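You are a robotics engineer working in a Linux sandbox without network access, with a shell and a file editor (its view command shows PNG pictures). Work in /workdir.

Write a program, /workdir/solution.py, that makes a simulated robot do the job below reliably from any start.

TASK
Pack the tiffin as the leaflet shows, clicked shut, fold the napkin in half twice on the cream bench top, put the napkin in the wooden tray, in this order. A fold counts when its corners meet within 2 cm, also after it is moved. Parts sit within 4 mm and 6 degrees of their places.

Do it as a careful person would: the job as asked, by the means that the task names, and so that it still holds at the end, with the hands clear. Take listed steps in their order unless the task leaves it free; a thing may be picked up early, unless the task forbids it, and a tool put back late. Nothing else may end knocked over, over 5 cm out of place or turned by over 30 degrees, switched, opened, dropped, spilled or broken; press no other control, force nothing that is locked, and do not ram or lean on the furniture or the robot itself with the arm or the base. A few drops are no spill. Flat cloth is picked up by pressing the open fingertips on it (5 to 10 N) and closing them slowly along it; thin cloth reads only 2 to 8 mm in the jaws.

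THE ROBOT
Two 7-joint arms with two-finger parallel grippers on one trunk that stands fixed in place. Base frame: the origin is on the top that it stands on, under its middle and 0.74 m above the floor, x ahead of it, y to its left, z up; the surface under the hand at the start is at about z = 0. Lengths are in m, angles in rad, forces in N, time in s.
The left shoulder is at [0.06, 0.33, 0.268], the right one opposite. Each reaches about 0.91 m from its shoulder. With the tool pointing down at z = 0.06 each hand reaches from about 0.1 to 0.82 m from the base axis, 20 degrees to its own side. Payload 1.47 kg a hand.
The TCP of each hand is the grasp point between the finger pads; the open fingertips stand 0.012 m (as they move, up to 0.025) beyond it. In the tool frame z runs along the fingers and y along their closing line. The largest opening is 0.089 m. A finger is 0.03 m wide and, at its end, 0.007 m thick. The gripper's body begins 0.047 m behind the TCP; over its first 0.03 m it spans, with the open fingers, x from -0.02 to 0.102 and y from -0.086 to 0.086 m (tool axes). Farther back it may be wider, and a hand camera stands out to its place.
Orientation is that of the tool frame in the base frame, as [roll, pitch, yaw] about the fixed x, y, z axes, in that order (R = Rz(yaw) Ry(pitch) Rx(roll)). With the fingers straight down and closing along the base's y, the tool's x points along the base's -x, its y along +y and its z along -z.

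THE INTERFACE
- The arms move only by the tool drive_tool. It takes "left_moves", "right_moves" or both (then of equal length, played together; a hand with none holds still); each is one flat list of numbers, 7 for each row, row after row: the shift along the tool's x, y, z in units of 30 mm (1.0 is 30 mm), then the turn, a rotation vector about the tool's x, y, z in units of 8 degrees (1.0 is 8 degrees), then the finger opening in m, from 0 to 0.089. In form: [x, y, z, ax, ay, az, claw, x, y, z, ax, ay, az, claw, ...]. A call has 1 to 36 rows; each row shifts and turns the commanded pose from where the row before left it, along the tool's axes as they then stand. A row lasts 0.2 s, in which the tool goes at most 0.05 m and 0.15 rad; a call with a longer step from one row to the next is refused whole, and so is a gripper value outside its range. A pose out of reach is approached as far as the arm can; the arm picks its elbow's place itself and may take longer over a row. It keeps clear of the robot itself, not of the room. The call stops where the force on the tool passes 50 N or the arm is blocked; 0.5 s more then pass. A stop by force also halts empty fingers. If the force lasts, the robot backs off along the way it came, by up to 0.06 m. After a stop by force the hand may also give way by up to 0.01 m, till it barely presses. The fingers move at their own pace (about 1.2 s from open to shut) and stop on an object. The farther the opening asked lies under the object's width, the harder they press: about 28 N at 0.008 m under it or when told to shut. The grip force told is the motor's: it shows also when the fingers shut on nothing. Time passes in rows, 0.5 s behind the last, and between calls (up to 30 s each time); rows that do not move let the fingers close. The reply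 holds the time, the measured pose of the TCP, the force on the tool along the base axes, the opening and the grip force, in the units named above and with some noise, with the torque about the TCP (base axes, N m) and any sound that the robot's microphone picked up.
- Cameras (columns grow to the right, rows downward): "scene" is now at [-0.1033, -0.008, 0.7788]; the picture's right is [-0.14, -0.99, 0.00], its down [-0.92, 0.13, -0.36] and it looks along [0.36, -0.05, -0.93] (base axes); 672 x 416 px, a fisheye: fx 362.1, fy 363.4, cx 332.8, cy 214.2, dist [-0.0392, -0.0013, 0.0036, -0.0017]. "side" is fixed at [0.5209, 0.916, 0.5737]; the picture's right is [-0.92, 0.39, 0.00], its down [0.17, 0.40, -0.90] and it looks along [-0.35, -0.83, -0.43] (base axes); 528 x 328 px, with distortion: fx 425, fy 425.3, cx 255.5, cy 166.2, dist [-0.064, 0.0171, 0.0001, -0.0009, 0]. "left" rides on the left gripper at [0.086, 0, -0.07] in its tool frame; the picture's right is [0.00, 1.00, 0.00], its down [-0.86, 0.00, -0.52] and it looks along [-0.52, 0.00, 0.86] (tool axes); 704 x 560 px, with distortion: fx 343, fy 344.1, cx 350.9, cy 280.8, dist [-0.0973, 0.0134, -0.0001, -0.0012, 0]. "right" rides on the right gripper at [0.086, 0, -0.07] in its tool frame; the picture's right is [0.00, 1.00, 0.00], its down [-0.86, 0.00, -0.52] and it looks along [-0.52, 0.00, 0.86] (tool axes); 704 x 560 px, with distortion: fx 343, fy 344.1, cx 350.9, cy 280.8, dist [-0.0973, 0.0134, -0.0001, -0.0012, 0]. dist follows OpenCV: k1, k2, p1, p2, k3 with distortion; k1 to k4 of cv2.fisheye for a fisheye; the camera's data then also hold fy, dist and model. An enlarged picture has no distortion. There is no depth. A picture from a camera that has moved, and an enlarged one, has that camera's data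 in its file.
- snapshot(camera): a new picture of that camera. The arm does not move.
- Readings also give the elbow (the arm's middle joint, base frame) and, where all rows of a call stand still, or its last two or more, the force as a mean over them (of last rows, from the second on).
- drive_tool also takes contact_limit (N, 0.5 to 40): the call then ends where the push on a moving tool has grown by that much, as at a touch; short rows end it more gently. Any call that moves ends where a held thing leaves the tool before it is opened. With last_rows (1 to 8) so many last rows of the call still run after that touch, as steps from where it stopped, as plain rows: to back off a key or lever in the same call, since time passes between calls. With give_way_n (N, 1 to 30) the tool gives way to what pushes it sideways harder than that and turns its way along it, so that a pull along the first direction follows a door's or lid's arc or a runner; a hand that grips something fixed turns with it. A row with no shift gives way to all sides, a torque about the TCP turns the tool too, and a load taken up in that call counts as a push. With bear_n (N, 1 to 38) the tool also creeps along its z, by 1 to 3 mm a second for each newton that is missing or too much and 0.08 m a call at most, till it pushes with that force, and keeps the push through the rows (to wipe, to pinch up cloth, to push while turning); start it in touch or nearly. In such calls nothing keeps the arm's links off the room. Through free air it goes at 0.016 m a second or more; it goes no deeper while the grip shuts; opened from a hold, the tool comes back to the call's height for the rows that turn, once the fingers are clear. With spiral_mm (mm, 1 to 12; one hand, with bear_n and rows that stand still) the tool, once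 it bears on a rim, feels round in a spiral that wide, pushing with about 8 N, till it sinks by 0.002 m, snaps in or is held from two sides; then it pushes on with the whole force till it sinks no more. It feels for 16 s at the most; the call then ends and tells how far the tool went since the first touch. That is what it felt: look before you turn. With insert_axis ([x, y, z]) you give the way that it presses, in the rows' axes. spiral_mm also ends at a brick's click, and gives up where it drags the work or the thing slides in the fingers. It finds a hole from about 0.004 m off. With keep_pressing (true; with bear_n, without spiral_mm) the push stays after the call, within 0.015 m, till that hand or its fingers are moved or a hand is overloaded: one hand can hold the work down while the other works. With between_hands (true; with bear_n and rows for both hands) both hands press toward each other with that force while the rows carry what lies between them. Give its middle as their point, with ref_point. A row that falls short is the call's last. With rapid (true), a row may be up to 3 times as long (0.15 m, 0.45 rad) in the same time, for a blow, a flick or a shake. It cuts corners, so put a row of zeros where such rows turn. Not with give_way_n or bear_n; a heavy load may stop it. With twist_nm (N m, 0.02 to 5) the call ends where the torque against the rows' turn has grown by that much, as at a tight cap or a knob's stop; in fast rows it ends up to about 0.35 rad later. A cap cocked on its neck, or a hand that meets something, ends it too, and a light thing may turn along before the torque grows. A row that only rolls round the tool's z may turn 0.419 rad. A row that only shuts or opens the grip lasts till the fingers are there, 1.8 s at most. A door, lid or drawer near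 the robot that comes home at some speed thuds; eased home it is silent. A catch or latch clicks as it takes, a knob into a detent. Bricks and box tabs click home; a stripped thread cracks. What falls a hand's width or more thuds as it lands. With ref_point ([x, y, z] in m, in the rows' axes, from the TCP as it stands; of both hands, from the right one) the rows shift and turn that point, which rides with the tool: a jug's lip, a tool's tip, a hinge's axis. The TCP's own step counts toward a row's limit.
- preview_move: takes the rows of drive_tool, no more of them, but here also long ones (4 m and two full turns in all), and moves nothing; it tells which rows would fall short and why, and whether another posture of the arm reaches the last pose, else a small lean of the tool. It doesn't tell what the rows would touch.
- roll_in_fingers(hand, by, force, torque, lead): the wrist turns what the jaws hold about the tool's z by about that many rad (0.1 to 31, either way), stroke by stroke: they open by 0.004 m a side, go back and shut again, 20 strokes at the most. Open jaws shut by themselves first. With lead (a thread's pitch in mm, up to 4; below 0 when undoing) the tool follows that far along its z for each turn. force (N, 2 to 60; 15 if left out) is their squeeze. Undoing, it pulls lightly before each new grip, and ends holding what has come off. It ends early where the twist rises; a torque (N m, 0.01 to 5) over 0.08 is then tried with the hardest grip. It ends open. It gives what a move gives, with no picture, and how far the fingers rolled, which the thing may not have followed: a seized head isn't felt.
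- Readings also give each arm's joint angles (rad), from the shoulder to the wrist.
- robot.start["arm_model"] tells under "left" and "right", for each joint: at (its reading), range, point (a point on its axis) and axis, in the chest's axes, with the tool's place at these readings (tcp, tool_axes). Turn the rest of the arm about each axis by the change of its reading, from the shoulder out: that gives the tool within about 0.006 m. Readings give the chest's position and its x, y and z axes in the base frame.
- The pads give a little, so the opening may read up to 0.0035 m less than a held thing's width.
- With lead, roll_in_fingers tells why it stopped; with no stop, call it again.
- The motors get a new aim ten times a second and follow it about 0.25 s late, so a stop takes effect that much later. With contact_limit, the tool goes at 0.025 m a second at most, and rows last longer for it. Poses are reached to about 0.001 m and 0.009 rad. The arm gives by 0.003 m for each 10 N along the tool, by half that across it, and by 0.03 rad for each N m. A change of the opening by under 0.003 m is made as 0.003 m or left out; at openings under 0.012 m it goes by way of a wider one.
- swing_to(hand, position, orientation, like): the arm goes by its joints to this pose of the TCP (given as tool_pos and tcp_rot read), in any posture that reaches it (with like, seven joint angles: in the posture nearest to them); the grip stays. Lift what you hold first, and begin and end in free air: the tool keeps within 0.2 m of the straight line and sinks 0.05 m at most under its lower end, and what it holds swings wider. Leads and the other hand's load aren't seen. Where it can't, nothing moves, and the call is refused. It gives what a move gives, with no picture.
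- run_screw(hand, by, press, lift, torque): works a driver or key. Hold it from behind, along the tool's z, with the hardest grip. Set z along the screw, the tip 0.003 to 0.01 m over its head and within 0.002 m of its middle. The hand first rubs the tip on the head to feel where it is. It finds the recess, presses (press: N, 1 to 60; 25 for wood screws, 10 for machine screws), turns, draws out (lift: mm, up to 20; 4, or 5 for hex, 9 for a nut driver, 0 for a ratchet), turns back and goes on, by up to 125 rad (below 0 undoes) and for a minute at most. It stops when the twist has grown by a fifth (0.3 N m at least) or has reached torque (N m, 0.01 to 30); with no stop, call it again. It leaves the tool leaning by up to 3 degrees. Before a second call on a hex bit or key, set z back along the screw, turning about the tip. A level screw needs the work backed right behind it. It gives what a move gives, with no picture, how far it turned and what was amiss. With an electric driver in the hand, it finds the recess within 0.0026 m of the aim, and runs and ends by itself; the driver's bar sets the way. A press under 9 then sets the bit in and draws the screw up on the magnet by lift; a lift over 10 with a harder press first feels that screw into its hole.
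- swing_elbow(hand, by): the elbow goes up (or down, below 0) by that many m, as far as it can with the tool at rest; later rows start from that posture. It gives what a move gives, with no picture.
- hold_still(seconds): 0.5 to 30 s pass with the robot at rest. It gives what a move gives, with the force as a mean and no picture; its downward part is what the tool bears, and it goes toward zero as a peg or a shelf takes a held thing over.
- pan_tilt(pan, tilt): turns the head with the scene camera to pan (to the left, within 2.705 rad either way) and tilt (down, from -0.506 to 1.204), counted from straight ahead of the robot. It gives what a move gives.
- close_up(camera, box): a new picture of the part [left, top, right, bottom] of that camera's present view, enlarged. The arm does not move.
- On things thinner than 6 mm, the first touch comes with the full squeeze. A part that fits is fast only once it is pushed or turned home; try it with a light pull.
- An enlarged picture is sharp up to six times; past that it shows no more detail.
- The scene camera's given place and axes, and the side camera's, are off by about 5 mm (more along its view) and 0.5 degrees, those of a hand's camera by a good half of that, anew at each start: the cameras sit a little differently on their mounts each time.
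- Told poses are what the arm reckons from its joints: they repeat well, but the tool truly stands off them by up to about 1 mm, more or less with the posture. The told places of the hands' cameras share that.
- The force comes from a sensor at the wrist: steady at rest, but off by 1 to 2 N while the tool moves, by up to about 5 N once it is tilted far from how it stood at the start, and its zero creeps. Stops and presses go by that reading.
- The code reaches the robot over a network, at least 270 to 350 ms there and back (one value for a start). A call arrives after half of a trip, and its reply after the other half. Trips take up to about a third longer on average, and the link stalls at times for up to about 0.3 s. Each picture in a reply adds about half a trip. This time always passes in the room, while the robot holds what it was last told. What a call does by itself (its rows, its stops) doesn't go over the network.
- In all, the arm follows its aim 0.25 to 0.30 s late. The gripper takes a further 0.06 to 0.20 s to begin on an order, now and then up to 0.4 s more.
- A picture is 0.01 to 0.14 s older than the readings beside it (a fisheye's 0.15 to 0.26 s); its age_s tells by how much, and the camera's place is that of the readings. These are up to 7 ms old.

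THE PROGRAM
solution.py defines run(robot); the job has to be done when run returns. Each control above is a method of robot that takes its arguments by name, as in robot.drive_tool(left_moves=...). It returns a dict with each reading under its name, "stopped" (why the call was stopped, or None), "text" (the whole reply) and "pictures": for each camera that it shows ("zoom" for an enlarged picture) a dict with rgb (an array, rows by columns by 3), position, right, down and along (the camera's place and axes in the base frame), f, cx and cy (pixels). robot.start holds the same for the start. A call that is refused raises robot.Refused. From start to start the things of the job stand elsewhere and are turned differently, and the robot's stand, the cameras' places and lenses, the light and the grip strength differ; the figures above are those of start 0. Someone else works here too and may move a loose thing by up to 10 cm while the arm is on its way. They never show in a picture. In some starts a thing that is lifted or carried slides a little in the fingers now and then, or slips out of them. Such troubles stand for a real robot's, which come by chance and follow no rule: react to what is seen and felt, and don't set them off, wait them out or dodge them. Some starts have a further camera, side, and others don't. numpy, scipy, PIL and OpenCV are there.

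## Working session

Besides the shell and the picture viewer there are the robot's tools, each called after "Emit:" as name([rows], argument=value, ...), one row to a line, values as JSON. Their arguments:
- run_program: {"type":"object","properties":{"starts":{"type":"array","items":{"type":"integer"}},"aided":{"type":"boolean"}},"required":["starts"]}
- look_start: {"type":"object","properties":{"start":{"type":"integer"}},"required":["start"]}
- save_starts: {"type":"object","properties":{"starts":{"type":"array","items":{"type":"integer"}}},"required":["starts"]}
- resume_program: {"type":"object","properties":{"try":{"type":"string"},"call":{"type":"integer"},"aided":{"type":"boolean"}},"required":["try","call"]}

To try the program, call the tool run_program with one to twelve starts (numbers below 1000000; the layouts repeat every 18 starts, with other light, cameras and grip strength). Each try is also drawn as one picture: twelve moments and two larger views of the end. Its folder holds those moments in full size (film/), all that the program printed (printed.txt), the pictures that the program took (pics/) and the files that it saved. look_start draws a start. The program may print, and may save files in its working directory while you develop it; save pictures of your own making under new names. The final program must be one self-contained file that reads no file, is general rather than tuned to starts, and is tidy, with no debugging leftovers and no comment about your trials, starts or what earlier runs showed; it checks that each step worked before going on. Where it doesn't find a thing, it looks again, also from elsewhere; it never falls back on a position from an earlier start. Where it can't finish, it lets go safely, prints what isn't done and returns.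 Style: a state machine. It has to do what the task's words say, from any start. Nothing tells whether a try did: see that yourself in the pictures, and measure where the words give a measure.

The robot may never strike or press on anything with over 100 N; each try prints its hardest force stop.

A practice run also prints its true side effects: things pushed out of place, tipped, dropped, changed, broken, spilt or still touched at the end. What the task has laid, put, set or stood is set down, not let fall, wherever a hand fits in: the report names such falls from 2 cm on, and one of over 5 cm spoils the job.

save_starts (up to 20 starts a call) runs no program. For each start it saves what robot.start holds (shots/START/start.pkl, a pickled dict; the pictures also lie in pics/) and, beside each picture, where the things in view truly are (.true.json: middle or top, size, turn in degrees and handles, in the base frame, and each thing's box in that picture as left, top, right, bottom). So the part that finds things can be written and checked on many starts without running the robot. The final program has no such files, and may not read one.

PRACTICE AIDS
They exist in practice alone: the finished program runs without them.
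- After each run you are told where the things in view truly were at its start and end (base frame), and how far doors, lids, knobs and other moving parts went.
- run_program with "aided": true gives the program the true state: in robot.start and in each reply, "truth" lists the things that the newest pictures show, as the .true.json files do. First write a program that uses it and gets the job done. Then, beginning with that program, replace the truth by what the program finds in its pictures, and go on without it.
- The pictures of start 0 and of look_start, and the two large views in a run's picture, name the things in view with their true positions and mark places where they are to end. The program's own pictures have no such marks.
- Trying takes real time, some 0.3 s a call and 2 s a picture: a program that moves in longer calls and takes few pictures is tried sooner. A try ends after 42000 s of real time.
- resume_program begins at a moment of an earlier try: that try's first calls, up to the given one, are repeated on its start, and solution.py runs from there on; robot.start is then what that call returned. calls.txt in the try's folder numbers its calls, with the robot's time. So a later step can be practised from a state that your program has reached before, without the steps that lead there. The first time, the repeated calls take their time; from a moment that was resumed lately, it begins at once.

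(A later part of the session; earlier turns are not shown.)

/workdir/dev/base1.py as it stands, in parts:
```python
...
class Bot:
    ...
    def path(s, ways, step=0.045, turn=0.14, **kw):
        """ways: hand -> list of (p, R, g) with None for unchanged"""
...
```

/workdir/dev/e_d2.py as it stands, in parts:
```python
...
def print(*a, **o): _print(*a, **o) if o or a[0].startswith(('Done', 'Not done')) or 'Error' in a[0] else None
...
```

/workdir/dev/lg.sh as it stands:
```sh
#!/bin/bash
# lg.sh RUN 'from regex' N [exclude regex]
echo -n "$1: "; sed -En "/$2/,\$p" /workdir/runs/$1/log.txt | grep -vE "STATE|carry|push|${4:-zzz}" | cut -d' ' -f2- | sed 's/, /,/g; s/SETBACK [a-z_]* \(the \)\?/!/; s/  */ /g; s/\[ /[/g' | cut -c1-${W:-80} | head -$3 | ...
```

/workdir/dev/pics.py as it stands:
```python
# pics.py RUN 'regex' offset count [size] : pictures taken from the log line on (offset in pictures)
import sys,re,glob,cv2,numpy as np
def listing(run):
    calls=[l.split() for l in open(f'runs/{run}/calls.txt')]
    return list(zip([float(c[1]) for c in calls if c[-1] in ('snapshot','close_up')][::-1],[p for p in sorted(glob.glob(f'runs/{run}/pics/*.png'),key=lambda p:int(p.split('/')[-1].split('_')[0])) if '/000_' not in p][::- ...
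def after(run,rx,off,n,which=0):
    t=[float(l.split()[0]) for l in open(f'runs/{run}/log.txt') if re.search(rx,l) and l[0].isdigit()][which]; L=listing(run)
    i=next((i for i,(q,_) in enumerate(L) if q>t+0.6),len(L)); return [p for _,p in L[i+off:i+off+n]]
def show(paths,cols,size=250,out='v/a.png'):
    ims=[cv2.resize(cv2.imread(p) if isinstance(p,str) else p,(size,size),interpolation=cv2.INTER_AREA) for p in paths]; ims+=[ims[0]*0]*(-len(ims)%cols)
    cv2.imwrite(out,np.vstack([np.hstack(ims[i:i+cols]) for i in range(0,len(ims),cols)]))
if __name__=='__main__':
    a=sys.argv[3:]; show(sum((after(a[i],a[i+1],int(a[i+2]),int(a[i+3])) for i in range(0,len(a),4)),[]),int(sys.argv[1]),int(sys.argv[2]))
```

View /workdir/v/a.png

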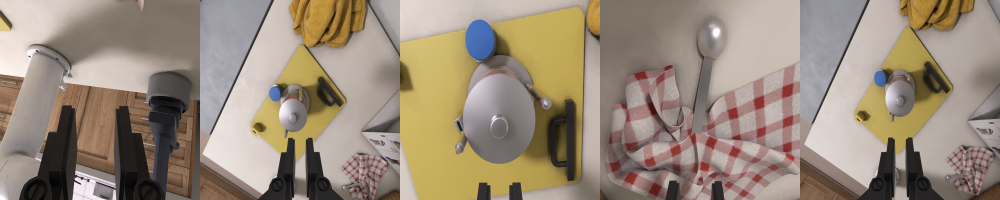

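```bash
cd /workdir; cat src/60_napkin.py; W=100 dev/lg.sh 133_start113 'xxxx' 1; cat runs/133_start113/printed.txt | head -20
```

```text
# ------------------------------------------------------ folding the napkin
# Both hands lift the cloth by a line across it and trail it down onto the bench: near a hem to spread
# it, and in the middle to fold it. A hem's frame lies in its middle, with x across the cloth. A pin is
# the place between the fingertips, with x out toward the hem. Ways are rows of (across, height, roll).

CORNERS = upright((0, -SIDE / 2), 0), upright((0, SIDE / 2), -np.pi / 2)
MIDLINE = upright((SIDE / 4, 0), np.pi / 2)    # of the napkin folded once, from its hem
SIDES = (-1, -1), (1, 1), (1, -1)    # where the hands' cameras may be
HALF, NIP, SPREAD_DEPTH, FOLD_DEPTH = 0.128, 0.032, 0.048, 0.15
STRIP_HALF, STRIP_NIP = 0.054, 0.062
SPLAYS = np.array([(0.2, 0.2), (0.1, 0.3), (0.3, 0.1), (0, 0.4), (0.4, 0), (0.3, 0.3)])
TIP_DEPTH, TIP_NIP = 0.028, 0.042
HANG = -0.06, 0.3
SPREAD = [HANG, (-0.06, 0.26), (0.215, 0.05)]
FIRST_FOLD = [(-0.02, 0.2), (0.02, 0.15), (-0.125, 0.03), (-0.148, 0.008)]
END_PINCH = -0.0815
FOLD_OVER = [(END_PINCH, 0.015), (END_PINCH + 0.014, 0.04), (-0.025, 0.057), (0.02, 0.057)]
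LANDING, TOWARD_HEM = [(0.058, 0.04), (0.0815, 0.012)], 0.001
STROKES, STROKE_ROLL, DRAW_BACK = (0.0415, 0.08), 1 * DEG, 0.06
ALL_ROUND = np.arange(0, 360, 30) * DEG
INTO_TRAY = [((0, -0.025, 0.055), 20 * DEG), ((0.035, 0.02, 0.045), 36 * DEG), ((0.064, 0.06, 0.03), 42 * DEG)]


def pin_on(hem, across, height=0.0, roll=0.0, aside=0.0):
    return hem @ upright(vector(across, aside, height), np.pi) @ turn(Y, roll)


def hem_at(corner, index):
    """The hem that has this as its first or second corner."""
    return raised(corner.pose, -corner.pose[2, 3]) @ inverse(CORNERS[index])


def pin_at(corner, index, depth):
    """Where to pinch the edge that runs off a hem's first or second corner."""
    return pin_on(hem_at(corner, index), depth, aside=(2 * index - 1) * HALF)


def jaws(pin, side, width=0.0, height=0.0, roll=0.0, lag=0.0):
    """The tool pose with the fingertips along the pin's x; with a lag of 1 the inner one is on the pin."""
    frame = raised(pin, height) @ turn(Y, roll) @ shift(vector(lag * width / 2, 0))
    return by_tips(frame @ pointing(side * np.pi / 2), width)


def eased(arm, pin):
    """The pin leaning toward a far shoulder and away from the other arm's column; level on the bench."""
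    point = place_of(pin)
    inward, off = (arm.shoulder - point) * [1, 1, 0], (point - arm.shoulder * [1, -1, 0]) * [1, 1, 0]
    lean = (unit(inward) * np.clip(3 * (norm(inward) - 0.45), 0, 0.6)[..., None]
            + unit(off) * np.clip(3 * (0.24 - norm(off)), 0, 0.25)[..., None])
    return shift(point) @ spin(np.cross(Z, lean) * np.clip(point[..., 2:] / 0.05 - 0.3, 0, 1)) @ turn_of(pin)


def strip_holds(line, along, splays):
    """Each hand's pin and side on the strip: close together and leaning apart, with the cameras outward."""
    return [(pin_on(line, along, aside=end * STRIP_HALF) @ turn(X, end * splay), -end)
            for end, splay in zip((-1, 1), splays)]


def over_strip(line, sense, points, splays, width=0.0, lag=0, roll=0.0):
    """Both arms' ways along the points, which count from the strip's middle in the sense of the fold."""
    poses = [[jaws(*hold, width, height, sense * roll, sense * lag)
              for hold in strip_holds(line, sense * along, splays)] for along, height in points]
    return [list(way) for way in zip(*poses)]


def chained(*ways):
    return [sum(some, []) for some in zip(*ways)]


def fold_over(line, sense, splays):
    """Both arms' ways through the whole second fold."""
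    return chained(over_strip(line, sense, [(END_PINCH, 0.2), (END_PINCH, 0)], splays, STRIP_NIP, 1),
                   over_strip(line, sense, [LANDING[-1], (LANDING[-1][0], 0.05)], splays))


class Folder:
    """Spreads the napkin, folds it and carries it."""

    def __init__(self, mover, eyes):
        self.mover, self.eyes, self.room = mover, eyes, mover.room
        self.middle = self.site = self.sides = self.half = None
        self.hem = self.tops = self.sense = self.quarter = None

    # Looking

    def look_down(self, point, radius, distance, height=0.002):
        arm = self.mover.left if point[1] > 0.08 else self.mover.right
        return Gingham(self.eyes.look_at(arm, point * [1, 1, 0], radius, distance), point, radius, height)

    def inspect(self):
        """Looks for the napkin till it lies in the middle of a picture. Gives that."""
        stations = [blend(self.room.tray, self.room.board, share)[:3, 3] for share in (0.35, 0.7, 0, 1)]
        for _ in range(7):
            if self.middle is None and stations:
                self.middle = stations.pop(0)
            if self.middle is not None:
                gingham, old = self.look_down(self.middle, 0.27, 0.42), self.middle
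                cloth = gingham.cloth()
                self.middle = cloth.mean(0) if len(cloth) > 3000 else None
                if self.middle is not None and norm(self.middle - old) < 0.07:
                    return gingham
        raise Setback('the napkin is not to be seen')

    def sight(self, arm, corner, origin):
        """The corner once more, by the stripes of a square that the hand's camera has below it."""
        middle = apply(corner.pose, (*np.add(origin, 0.03), 0))
        seen = Gingham(self.eyes.close_up(arm.name, middle, 0.06), middle, 0.08).face(corner.pose, corner.hems, origin)
        self.note('sight', round(float(seen.score), 2), mm(apply(inverse(corner.pose) @ seen.pose, (*origin, 0))[:2] - origin))
        if seen.score < 0.25:
            raise Setback('the napkin no longer lies as it did')
        return seen

    def flat_pair(self, gingham):
        """The two corners of a hem, if the napkin lies flat from there to beyond its middle."""
        for pair in gingham.pairs():
            span = place_of(pair[1].pose - pair[0].pose)
            if abs(norm(span) - SIDE + 0.01) < 0.025:
                scores = [gingham.face(corner.pose, corner.hems, origin).score for corner, origin in zip(pair, MIDWAY)]
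                self.note('pair', mm(norm(span)), round(heading(span) / DEG), np.round([c.score for c in pair] + scores, 2))
                if min(scores) > 0.45:
                    return pair
        return None

    def check_strip(self):
        """Sees that the halves lie on each other, and at which end the lower one stands out."""
        gingham = self.look_down(apply(self.hem, SIDE / 4 * X), 0.2, 0.41, 0.003)
        box, size = gingham.box(self.hem)
        self.tops = [gingham.face(box @ shift(-SIDE / 4 * X) @ frame, top.hems)
                     for frame, top in zip(CORNERS, self.tops)]
        first, second = (place_of(top.pose) * [1, 1, 0] for top in self.tops)
        self.hem = upright((first + second) / 2, heading(second - first) - np.pi / 2)
        across, along = np.array([gingham.overhang(self.tops[0]), gingham.overhang(self.tops[1])[::-1]]).T
        width = size[0] - max(across.max(), 0)
        self.note('strip', mm(size), mm(norm(second - first)), 'across', mm(across), 'along', mm(along), np.round([top.score for top in self.tops], 2))
        if (min(top.score for top in self.tops) < 0.4 or abs(norm(second - first) - SIDE) > 0.012
                or max(*across, *along) > 0.016 or abs(width - SIDE / 2) > 0.012):
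            raise Setback('the corners of the first fold do not meet')
        self.sense = -1 if along[1] > along[0] + 0.004 else 1

    def check_quarter(self, height):
        """Sees that all four corners lie together. Gives the points that the napkin covers."""
        gingham = self.look_down(place_of(self.quarter), 0.15, 0.33, height + 0.004)
        box, size = gingham.box(self.quarter)
        index = int(self.sense > 0)
        top = gingham.face(box @ inverse(self.quarter_of(MIDLINE)) @ CORNERS[index], self.tops[index].opposite().hems)
        beyond = gingham.overhang(top)[::2 * index - 1]
        x, y, _ = local(box, gingham.cloth())
        crease = np.sort(np.r_[x[abs(y) < 0.025], [0] * 8])[-8]
        self.quarter = upright(place_of(box) * [1, 1, 0], yaw_of(box)) @ shift((crease - SIDE / 4) * X)
        self.note('quarter', mm(size), 'beyond', mm(beyond), 'top', mm(size - np.maximum(beyond, 0)), round(float(top.score), 2), mm(place_of(self.quarter)[:2]))
        if top.score < 0.2 or beyond.max() > 0.016 or abs(size - np.maximum(beyond, 0) - SIDE / 2).max() > 0.014:
            raise Setback('the corners of the second fold do not meet')
        return gingham.cloth()

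    # Planning

    def over_site(self, site, sides, points, half=HALF):
        """Both arms' ways along the points, so far to either side of the site's middle."""
        splay = np.maximum(HALF - half, 0) / 0.15
        return [[jaws(eased(arm, pin_on(site, *point, aside=end * half) @ turn(X, end * splay)), side)
                 for point in points] for arm, end, side in zip(self.mover.arms, (-1, 1), sides)]

    def over_pins(self, pins, sides, heights):
        return [[jaws(eased(arm, raised(pin, height)), side, NIP) for height in heights]
                for arm, pin, side in zip(self.mover.arms, pins, sides)]

    def roomy_sites(self, outline, yaws, count):
        """Places on the bench at which this outline has room, and how much."""
        x, y, yaw = choices(np.arange(0.14, 0.48, 0.015), self.room.tray[1, 3] + np.arange(0.1, 0.7, 0.015), yaws)
        sites = np.random.default_rng(0).permutation(upright(vector(x, y), yaw))
        sites = sites[self.room.free_top(apply(sites, outline.mean(0))) > 0.075]
        room = np.minimum(self.room.free_top(apply(sites, outline)).min(1), 0.02)
        best = np.argsort(-room, kind='stable')[:count]
        return sites[best], room[best]

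    def best_site(self, sides, points):
        """Where to lay the napkin along these points so that the next fold can follow, and the merit of that."""
        length = -SIDE / 2 if points is FIRST_FOLD else SIDE - SPREAD_DEPTH
        middle = length / 2 * X
        outline = np.vstack([rectangle(middle, half, SIDE / 2, 12)[:, :3] for half in (abs(length) / 2 + 0.012, 0.03)])
        sites, room = self.roomy_sites(outline, np.arange(-160, -30, 10) * DEG, 700)
        after = [(-SIDE / 2, 0.1)] if points is FIRST_FOLD else [(SIDE / 2, 0.008), (SIDE / 2, 0.1)]
        gaps = self.mover.plan_both(self.over_site(sites, sides, [HANG, *points, *after, HANG]), NIP)[0]
        if points is FIRST_FOLD:
            lines = sites @ turn(Z, np.pi) @ MIDLINE
            later = [self.mover.plan_both(fold_over(lines, 1, splays), STRIP_NIP)[0] for splays in SPLAYS]
            gaps = np.minimum(gaps, np.max(later, axis=0))
        awkward = 0.005 * abs(yaw_of(sites) + np.pi / 2) + 0.01 * abs(apply(sites, middle)[:, 1])
        merits = np.where((gaps > 0) & (room > 0), np.minimum(gaps, 0.02) + room + 0.02 - awkward, -1)
        return sites[merits.argmax()], merits.max()

    def quarter_of(self, line):
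        """The frame of the napkin folded over at this line, with x toward the thick crease."""
        return line @ upright(self.sense * SIDE / 4 * X, np.pi * (self.sense > 0))

    def reach_for(self, pins, merits, points, ignore=()):
        """Brings both hands over the best of these pairs of pins. Gives its number, or None if none will do."""
        mover, plans = self.mover, []
        for sides in SIDES:
            site, merit = self.best_site(sides, points)
            gaps = mover.plan_both(self.over_pins(pins, sides, [0]), NIP + 0.006, ignore)[0]
            some = np.argsort(np.where(gaps > 0, -merits - np.minimum(gaps, 0.02), np.inf))[:300]
            ways = chained(self.over_site(site, sides, [HANG]), self.over_pins(pins[:, some], sides, (0.2, 0, 0.2)),
                           self.over_site(site, sides, points[:1], np.minimum(apart(*pins[:, some]) / 2, HALF)),
                           self.over_site(site, sides, points))
            gaps, postures = mover.plan_both(ways, NIP, ignore)
            plans += [(merit + merits[i] + 3 * min(gap, 0.012), i, site, sides, posture)
                      for i, gap, posture in zip(some, gaps, postures) if gap > 0.002 and merit > 0]
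        if not plans:
            return None
        _, best, self.site, self.sides, postures = max(plans, key=lambda plan: plan[0])
        self.note('site', mm(self.site[:2, 3]), round(yaw_of(self.site) / DEG), self.sides)
        self.take_up(self.over_site(self.site, self.sides, [HANG]), postures, NIP)
        self.both(self.over_pins(pins[:, best], self.sides, [0.2, 0.12]))
        return best

    # Moving

    def take_up(self, ways, postures, width):
        """Brings both arms to where their ways begin."""
        mover = self.mover
        mover.rest(mover.left)
        mover.rows({arm: [(arm.aim, width)] * 2 for arm in mover.arms})
        for i in (1, 0):
            mover.travel(mover.arms[i], ways[i][0], postures[i])

    def follow(self, ways, **options):
        """Goes along the ways, also after cloth has slid out of the fingers: the rest of it is still laid down."""
        for _ in range(4):
            with suppress(Slipped):
                return self.mover.drive(ways, **options)
            self.note('slid', [arm.width for arm in ways])
            arm, way = next(iter(ways.items()))
            nearest = min(apart(np.array(way), arm.pose).argmin() + 1, len(way) - 1)
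            ways = {arm: way[nearest:] for arm, way in ways.items()}
        raise Setback('the napkin keeps slipping')

    def both(self, ways, **options):
        return self.follow(dict(zip(self.mover.arms, ways)), **options)

    def pinch(self, holds, width, roll=0.0, lag=0.0):
        """Bears on the cloth at each hand's pin and side, and closes the fingers along it."""
        def closing(arm):
            start = min(arm.width, width)
            widths = [start, start, *np.linspace(start, min(start, 0.012), int(width / 0.004)), 0, 0, 0]
            return [(shift(lag * (some - start) / 2 * holds[arm][0][:3, 0]) @ arm.aim, some) for some in widths]

        mover = self.mover
        above, low = ({arm: [jaws(*hold, width, height, roll, lag)] for arm, hold in holds.items()}
                      for height in (0.034, 0.007))
        mover.drive(above, step=0.018)
        if mover.drive(low, step=0.005, contact_limit=10) and any(apart(arm.pose, *low[arm]) > 0.008 for arm in holds):
            raise Setback('the fingers met something on the way to the napkin')
        mover.rows({arm: [(arm.aim, width)] * 8 for arm in holds}, bear_n=8, keep_pressing=True)
        for _ in range(3):
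            with suppress(Slipped):
                mover.rows({arm: closing(arm) for arm in holds}, bear_n=8)
                break
            self.note('left', [arm.width for arm in holds])
        self.follow({arm: [jaws(*hold, 0, 0.008)] * 3 for arm, hold in holds.items()})
        self.note('w', [arm.width for arm in holds])
        if min(arm.width for arm in holds) < 0.001:
            raise Setback('the fingers closed on no cloth')
< truncated lines 266-275 >
...lf.both(self.over_site(self.site, self.sides, points, self.half), **options)

    def trail(self, pins, points):
        """Pinches the napkin, draws it taut at the first point and lays it down along the others."""
        arms = self.mover.arms
        self.pinch(dict(zip(arms, zip(pins, self.sides))), NIP)
        self.both(self.over_pins(pins, self.sides, [0.2]), step=0.03)
        self.half = min(apart(*pins) / 2, HALF - 0.005)
        self.move_along(points[:1], step=0.03)
        self.half = HALF + 0.015
        self.move_along(points[:1], step=0.001, contact_limit=2.5)
        span = norm(np.subtract(*(apply(arm.pose, finger_length(0) * Z) for arm in arms)))
        self.half = min(span / 2 - 0.002, HALF + 0.003)
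        self.note('hang', round(span / 2, 4))
        self.move_along(points, step=0.015)
        across, *manner = points[-1]
        across += 0.012 * np.sign(across)
        ways = self.over_site(self.site, self.sides, [(across, *manner)], self.half)
        self.mover.rows({arm: [(arm.aim, 0.012), *[(way[0], NIP)] * 4] for arm, way in zip(arms, ways)})
        self.move_along([(across, 0.1, *manner[1:]), HANG])
        self.middle = apply(self.site, across / 2 * X)

    def let_down(self):
        """Lowers the hands that still hold cloth, and opens them."""
        holding = [arm for arm in self.mover.arms if arm.opening == 0 and not len(arm.load)]
        for height in (0.03, 0.06, 0.12, 0.2):
            ways = {arm: [raised(arm.aim, min(height - arm.aim[2, 3] + finger_length(0), 0))] for arm in holding}
            gaps = [self.mover.plan(arm, [arm.aim, *way], 0, posture=arm.joints)[0][0] for arm, way in ways.items()]
            if min(gaps, default=0) > 0:
                self.follow(ways, step=0.02)
                break
        for arm in holding:
            self.mover.grip(arm, NIP)

    # The steps

    def draw_clear(self, gingham):
        """Slides the crumpled napkin off whatever it touches. Tells whether there was need to."""
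        rim, corners, middle = gingham.rim(0.002), gingham.corners, gingham.cloth().mean(0) * [1, 1, 0]
        yaws, distances = choices(np.arange(0, 360, 20) * DEG, (0, 0.025, 0.04, 0.055))
        steps = shift(towards(yaws) * distances[:, None])
        room = self.room.free_top(apply(steps, rim)).min(1)
        self.note('room', mm(room[0]), mm(max(room)), len(gingham.pairs()))
        if room[0] > 0.012:
            return False
        start = upright(middle, heading(place_of(corners[0].pose) - middle) if corners else 0) @ shift(0.022 * X)
        merits = np.minimum(room, 0.035) - 0.1 * distances
        self.slide(start, steps @ start, merits, 0.085, np.array([90, -90, 70, -70, 110, -110]) * DEG)
        return True

    def by_edges(self, pair, depth, points, origins):
        """Lifts the napkin so far behind two corners and lays it down. Tells whether the hands had room for it."""
        span = place_of(pair[1].pose - pair[0].pose)
        order = 1 if abs(wrap(heading(span) + 0.3)) < np.pi / 2 else -1
        *leans, inset = choices((0, 0.2, 0.4), (0, 0.2, 0.4), (0, 0.012))
        manners = [shift(vector(0, end * inset)) @ turn(X, end * lean) @ turn(Z, np.pi * (order < 0))
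                   for end, lean in zip((-1, 1), leans)]
        pins = np.array([pin_at(corner, i, depth) @ manners[i] for i, corner in enumerate(pair)])[::order]
        best = self.reach_for(pins, -0.03 * sum(leans) - 0.5 * inset, points)
        if best is None:
            return False
        self.note('lean', leans[0][best], leans[1][best], inset[best])
        self.tops = [self.sight(*some) for some in zip(self.mover.arms[::order], pair, origins)]
        self.trail([pin_at(corner, i, depth) @ manners[i][best] for i, corner in enumerate(self.tops)][::order], points)
        self.tops = [top.opposite() if order > 0 else top for top in self.tops]
        return True

    def spread(self, gingham):
        """Hangs the napkin from two points at its edge, a little below two corners if it can, and lays it out."""
        for pair in gingham.pairs():
            if self.by_edges(pair, SPREAD_DEPTH, SPREAD, [(0.016, 0.016)] * 2):
                return
        self.note('rough')
        dice, points, corners = np.random.default_rng(len(gingham.cloth())), gingham.rim(0.02), gingham.corners
        points = points[self.room.free_top(points, ['tray']) > 0.02]
        if not len(points):
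            raise Setback('no edge of the napkin lies free')
        ends = dice.choice(points, (2, 150000))
        across = ends[1] - ends[0]
        keep = (norm(across) > 0.11) & (norm(across) < 0.32) & (abs(wrap(heading(across) + 0.5)) < 2)
        ends, across = ends[:, keep], across[keep]
        twists, leans = dice.uniform([[[-0.7]], [[-0.15]]], [[[0.7]], [[0.45]]], (2, 2, len(across)))
        pins = upright(ends, heading(across) + np.pi / 2 + twists) @ turn(X, leans * [[-1], [1]])
        deep = gingham.at(apply(pins, (SPREAD_DEPTH - 0.012) * X), gingham.mask().astype(np.float32))
        merits = np.minimum(norm(across), 0.25) + (0.02 * deep - 0.01 * twists ** 2 - 0.06 * leans ** 2).sum(0)
        for i, some in enumerate(pins):
            ideals = [pin_at(corner, i, SPREAD_DEPTH) for corner in corners]
            misses = [np.hypot(2 * apart(some, ideal), 0.1 * wrap(yaw_of(some) - yaw_of(ideal))) for ideal in ideals]
            merits -= np.min([np.full_like(merits, 0.2), *misses], axis=0)
        keep = np.argsort(-merits)[:2500]
        best = self.reach_for(pins[:, keep], merits[keep], SPREAD) if len(keep) else None
        if best is None:
            raise Setback('the hands find no room to take the napkin')
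        self.trail(pins[:, keep[best]], SPREAD)

    def first_fold(self, pair):
        """Lifts the napkin by the middles of two edges and lays it down. Tells whether the hands had room for it."""
        if not self.by_edges(pair, FOLD_DEPTH, FIRST_FOLD, MIDWAY):
            return False
        self.hem = self.site @ turn(Z, np.pi)
        return True

    def line_by(self, arm, index):
        """The strip's middle line, by the stripes at one of its ends as this hand sees them."""
        corner = Corner(self.hem @ CORNERS[index], self.tops[index].hems, 1)
        origin = (0.088 if arm is self.mover.left else 0.001), 0.001
        return hem_at(self.sight(arm, corner, origin[::1 - 2 * index]), index) @ MIDLINE

    def second_fold(self):
        """Pinches both layers at the end where the lower one stands out, and lays that end on the other."""
        mover, line, sense = self.mover, self.hem @ MIDLINE, self.sense
        gaps, postures = mover.plan_both(fold_over(line, sense, SPLAYS.T), STRIP_NIP)
        best = best_of(gaps, np.minimum(gaps, 0.008) - 0.02 * SPLAYS.max(1), 'there is no room for the second fold')
        splays = SPLAYS[best]
        self.note('site', sense, splays, mm(gaps))
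        self.take_up(fold_over(line, sense, splays), postures[best], STRIP_NIP)
        self.both(over_strip(line, sense, [(END_PINCH, 0.08)], splays, STRIP_NIP, 1))
        holds = {arm: strip_holds(self.line_by(arm, int(sense < 0)), sense * END_PINCH, splays)[i]
                 for i, arm in enumerate(mover.arms)}
        self.pinch(holds, STRIP_NIP, lag=sense)
        self.both(over_strip(line, sense, FOLD_OVER, splays), step=0.01)
        line = self.line_by(mover.right, int(sense > 0))
        self.both(over_strip(line @ shift(TOWARD_HEM * Y), sense, LANDING, splays), step=0.01)
        mover.rows({arm: [(arm.aim, width) for width in (0.012, 0.02, 0.03, 0.04, 0.04)] for arm in mover.arms})
        self.both([[raised(arm.aim, 0.03)] for arm in mover.arms], step=0.01)
        self.quarter = self.quarter_of(line @ shift(-sense * DRAW_BACK * X))
        self.middle = place_of(self.quarter)
        self.note('laid')
        self.stroke(line, splays, STROKES[0], DRAW_BACK)
        self.stroke(line, splays, STROKES[1] - DRAW_BACK, 0)
        self.both([[raised(arm.aim, 0.07)] for arm in mover.arms])

    def stroke(self, line, splays, along, back):
        """Draws the napkin back and holds it with one finger of each hand, while the other smooths out the hem."""
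        mover, over = self.mover, partial(over_strip, line, self.sense, splays=splays, lag=-1, roll=STROKE_ROLL)
        stages = [(along - some, 0) for some in np.arange(0, back + 0.001, 0.006)]
        stages += [(along - back, width) for width in (0, 0.012, *np.linspace(0.012, OPEN, 20), OPEN)]
        ways = chained(*[over([(at, 0)], width=width) for at, width in stages])
        mover.rows({arm: [(arm.aim, 0)] * 2 for arm in mover.arms})
        self.both(over([(along, 0.035), (along, 0.009)]), step=0.015)
        mover.rows({arm: [(arm.aim, 0)] * 8 for arm in mover.arms}, bear_n=4, keep_pressing=True)
        mover.rows({arm: [(shift(place_of(goal - way[0])) @ arm.aim, width) for goal, (_, width) in zip(way, stages)]
                    for arm, way in zip(mover.arms, ways)}, bear_n=4, keep_pressing=True)
        self.both([[raised(arm.aim, 0.03)] for arm in mover.arms], step=0.015)
        self.note('stroked')

    def slide(self, start, goals, merits, width, yaws):
        """Presses on the napkin and slides it to the best of these places, turning it where there is most room."""
        mover, stops = self.mover, np.linspace(place_of(start), place_of(goals), 6)
        pivots = stops[self.room.free_top(stops).argmax(0), range(len(goals))]
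        which, yaws = choices(range(len(goals)), yaws)
        swing = wrap(yaw_of(goals[which]) - yaw_of(start))
        turning = [upright(pivots[which], yaw_of(start) + share * swing) for share in (0, 0.5, 1)]
        frames = [raised(start, 0.1), start, *turning, goals[which], raised(goals[which], 0.1)]
        way = [by_tips(raised(frame, 0.003) @ pointing(yaws), width) for frame in frames]
        choice = mover.choose(way, width, merits[which], favour=0)
        if not choice:
            raise Setback('there is no way to slide the napkin')
        arm, best, posture = choice
        above, down, *onward, _ = (frames[best] for frames in way)
        self.note('slide', arm.name, mm(place_of(goals[which[best]] - start)), round(wrap(yaw_of(goals[which[best]]) - yaw_of(start)) / DEG))
        mover.rest(mover.other(arm))
        mover.grip(arm, width)
        mover.travel(arm, above, posture)
        mover.go(arm, raised(down, 0.03), raised(down, 0.008), step=0.018)
        mover.rows({arm: [(arm.aim, width)] * 10}, bear_n=4, keep_pressing=True)
        self.middle = place_of(goals[which[best]])
        level = [raised(goal, arm.aim[2, 3] - goal[2, 3]) for goal in onward]
        mover.go(arm, *level, step=0.012, bear_n=4, keep_pressing=True)
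        self.note('slid to', mm(place_of(arm.pose - onward[-1])), np.round(arm.force, 1), mm(place_of(goals[which[best]])))
        mover.lift(arm, 0.1)
        return which[best]

    def tip_of(self, quarter):
        """The frame of the folded napkin's closed corner, with x pointing out of it."""
        return quarter @ upright((SIDE / 4, self.sense * SIDE / 4), self.sense * np.pi / 4)

    def to_tray(self, quarter, tray, depth, side, lean, splay):
        """The pin at the closed corner, and the hand's way from there over the rim to the tray's far corner."""
        pin = self.tip_of(quarter) @ shift(-depth * X) @ turn(X, splay)
        way = [jaws(pin, side, TIP_NIP, height, lag=1) for height in (0.1, 0)]
        way += [jaws(shift(out * pin[..., :3, 0]) @ pin, side, 0, height, lean * out / 0.1)
                for out, height in ((0, 0.008), (0.04, 0.045), (0.1, 0.055))]
        way += [jaws(tray @ upright((x, self.sense * y, z), self.sense * yaw) @ turn(X, splay), side, roll=lean)
                for (x, y, z), yaw in INTO_TRAY]
        return pin, way + [backed(way[-1], 0.035)]

    def face_tray(self):
        """Slides the folded napkin beside the tray, closed corner first. Gives the tray, as seen from there."""
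        sides, distances, asides, yaws = choices(np.arange(4) * np.pi / 2, (0.162, 0.177),
                                                 (-0.045, -0.02, 0.005, 0.03), (10, -5))
        trays = self.room.tray @ turn(Z, sides)
        beside = upright(vector(-distances, self.sense * asides), self.sense * yaws * DEG)
        goals = trays @ beside @ inverse(self.tip_of(np.eye(4)))
        outline = rectangle(0 * Z, SIDE / 4, SIDE / 4, 12)[:, :3]
        room = np.minimum(self.room.free_top(apply(goals, outline)).min(1), 0.015)
        start = raised(self.quarter, -self.quarter[2, 3])
        merits = 3 * room - 0.1 * distances - 0.1 * asides + 0.0002 * yaws - 0.05 * apart(goals, start)
        best = self.slide(start, goals, merits, 0.05, ALL_ROUND)
        self.quarter = goals[best]
        return trays[best]

    def stow(self, tray, depth):
        """Sweeps the closed corner, where all layers meet, into the fingers and trails the napkin into the tray."""
        mover = self.mover
        sides, leans, splays = choices((1, -1), (0.3, 0.15, 0, -0.2), (0, 0.1, -0.1, 0.2, -0.2, 0.3, -0.3))
        pins, way = self.to_tray(self.quarter, tray, depth, sides, leans, splays)
        choice = mover.choose(way, TIP_NIP, 0.05 * leans - 0.4 * abs(splays), clearance=0.004, favour=0)
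        if not choice:
            raise Setback('there is no way to the tray')
        arm, best, posture = choice
        self.note('stow', arm.name, sides[best], leans[best], splays[best])
        mover.rest(mover.other(arm))
        mover.grip(arm, TIP_NIP)
        mover.travel(arm, way[0][best], posture)
        self.pinch({arm: (pins[best], sides[best])}, TIP_NIP, 2 * DEG, 1)
        self.note('mid')
        self.middle, self.quarter = place_of(tray), tray
        self.follow({arm: [some[best] for some in way[3:-1]]}, step=0.012)
        self.note('end')
        self.release([arm])

    def centre(self, tray):
        """Slides the napkin to the middle of the tray that it lies in."""
        tray = tray @ turn(Z, np.round(yaw_of(inverse(tray) @ self.quarter) / (np.pi / 2)) * np.pi / 2)
        start = raised(self.quarter, TRAY_FLOOR - self.quarter[2, 3])
        self.slide(start, raised(tray[None], TRAY_FLOOR), np.zeros(1), 0.05, ALL_ROUND)
        self.quarter = tray
133_start113: 
pack: the yellow tin is no longer where it was
pack: the salt pot does not sit in its place
pack: the handle is no longer where it was
check_second_fold: the corners of the second fold do not meet
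first_fold: the fingers closed on no cloth
first_fold: the fingers closed on no cloth
first_fold: the napkin does not come to lie flat
first_fold: the napkin does not come to lie flat
first_fold: the napkin does not come to lie flat
first_fold: the napkin does not come to lie flat
first_fold: the napkin does not come to lie flat
first_fold: the napkin does not come to lie flat
first_fold: the napkin does not come to lie flat
Not done: folding the napkin, putting the napkin in the traysed: can't read /workdir/runs/133_start113/log.txt: No such file or directory
```

```bash
cd /workdir; python3 -c "
import sys; sys.path.insert(0,'dev')
from pics import *
L=listing('133_start113'); P=[p for t,p in L]; print(len(P))
ims=[]
for i,p in list(enumerate(P))[-48:]:
    im=cv2.resize(cv2.imread(p),(128,128),interpolation=cv2.INTER_AREA); cv2.putText(im,str(i),(2,12),0,0.45,(255,0,0),1); ims.append(im)
show(ims,12,128)"
```

```text
162
```

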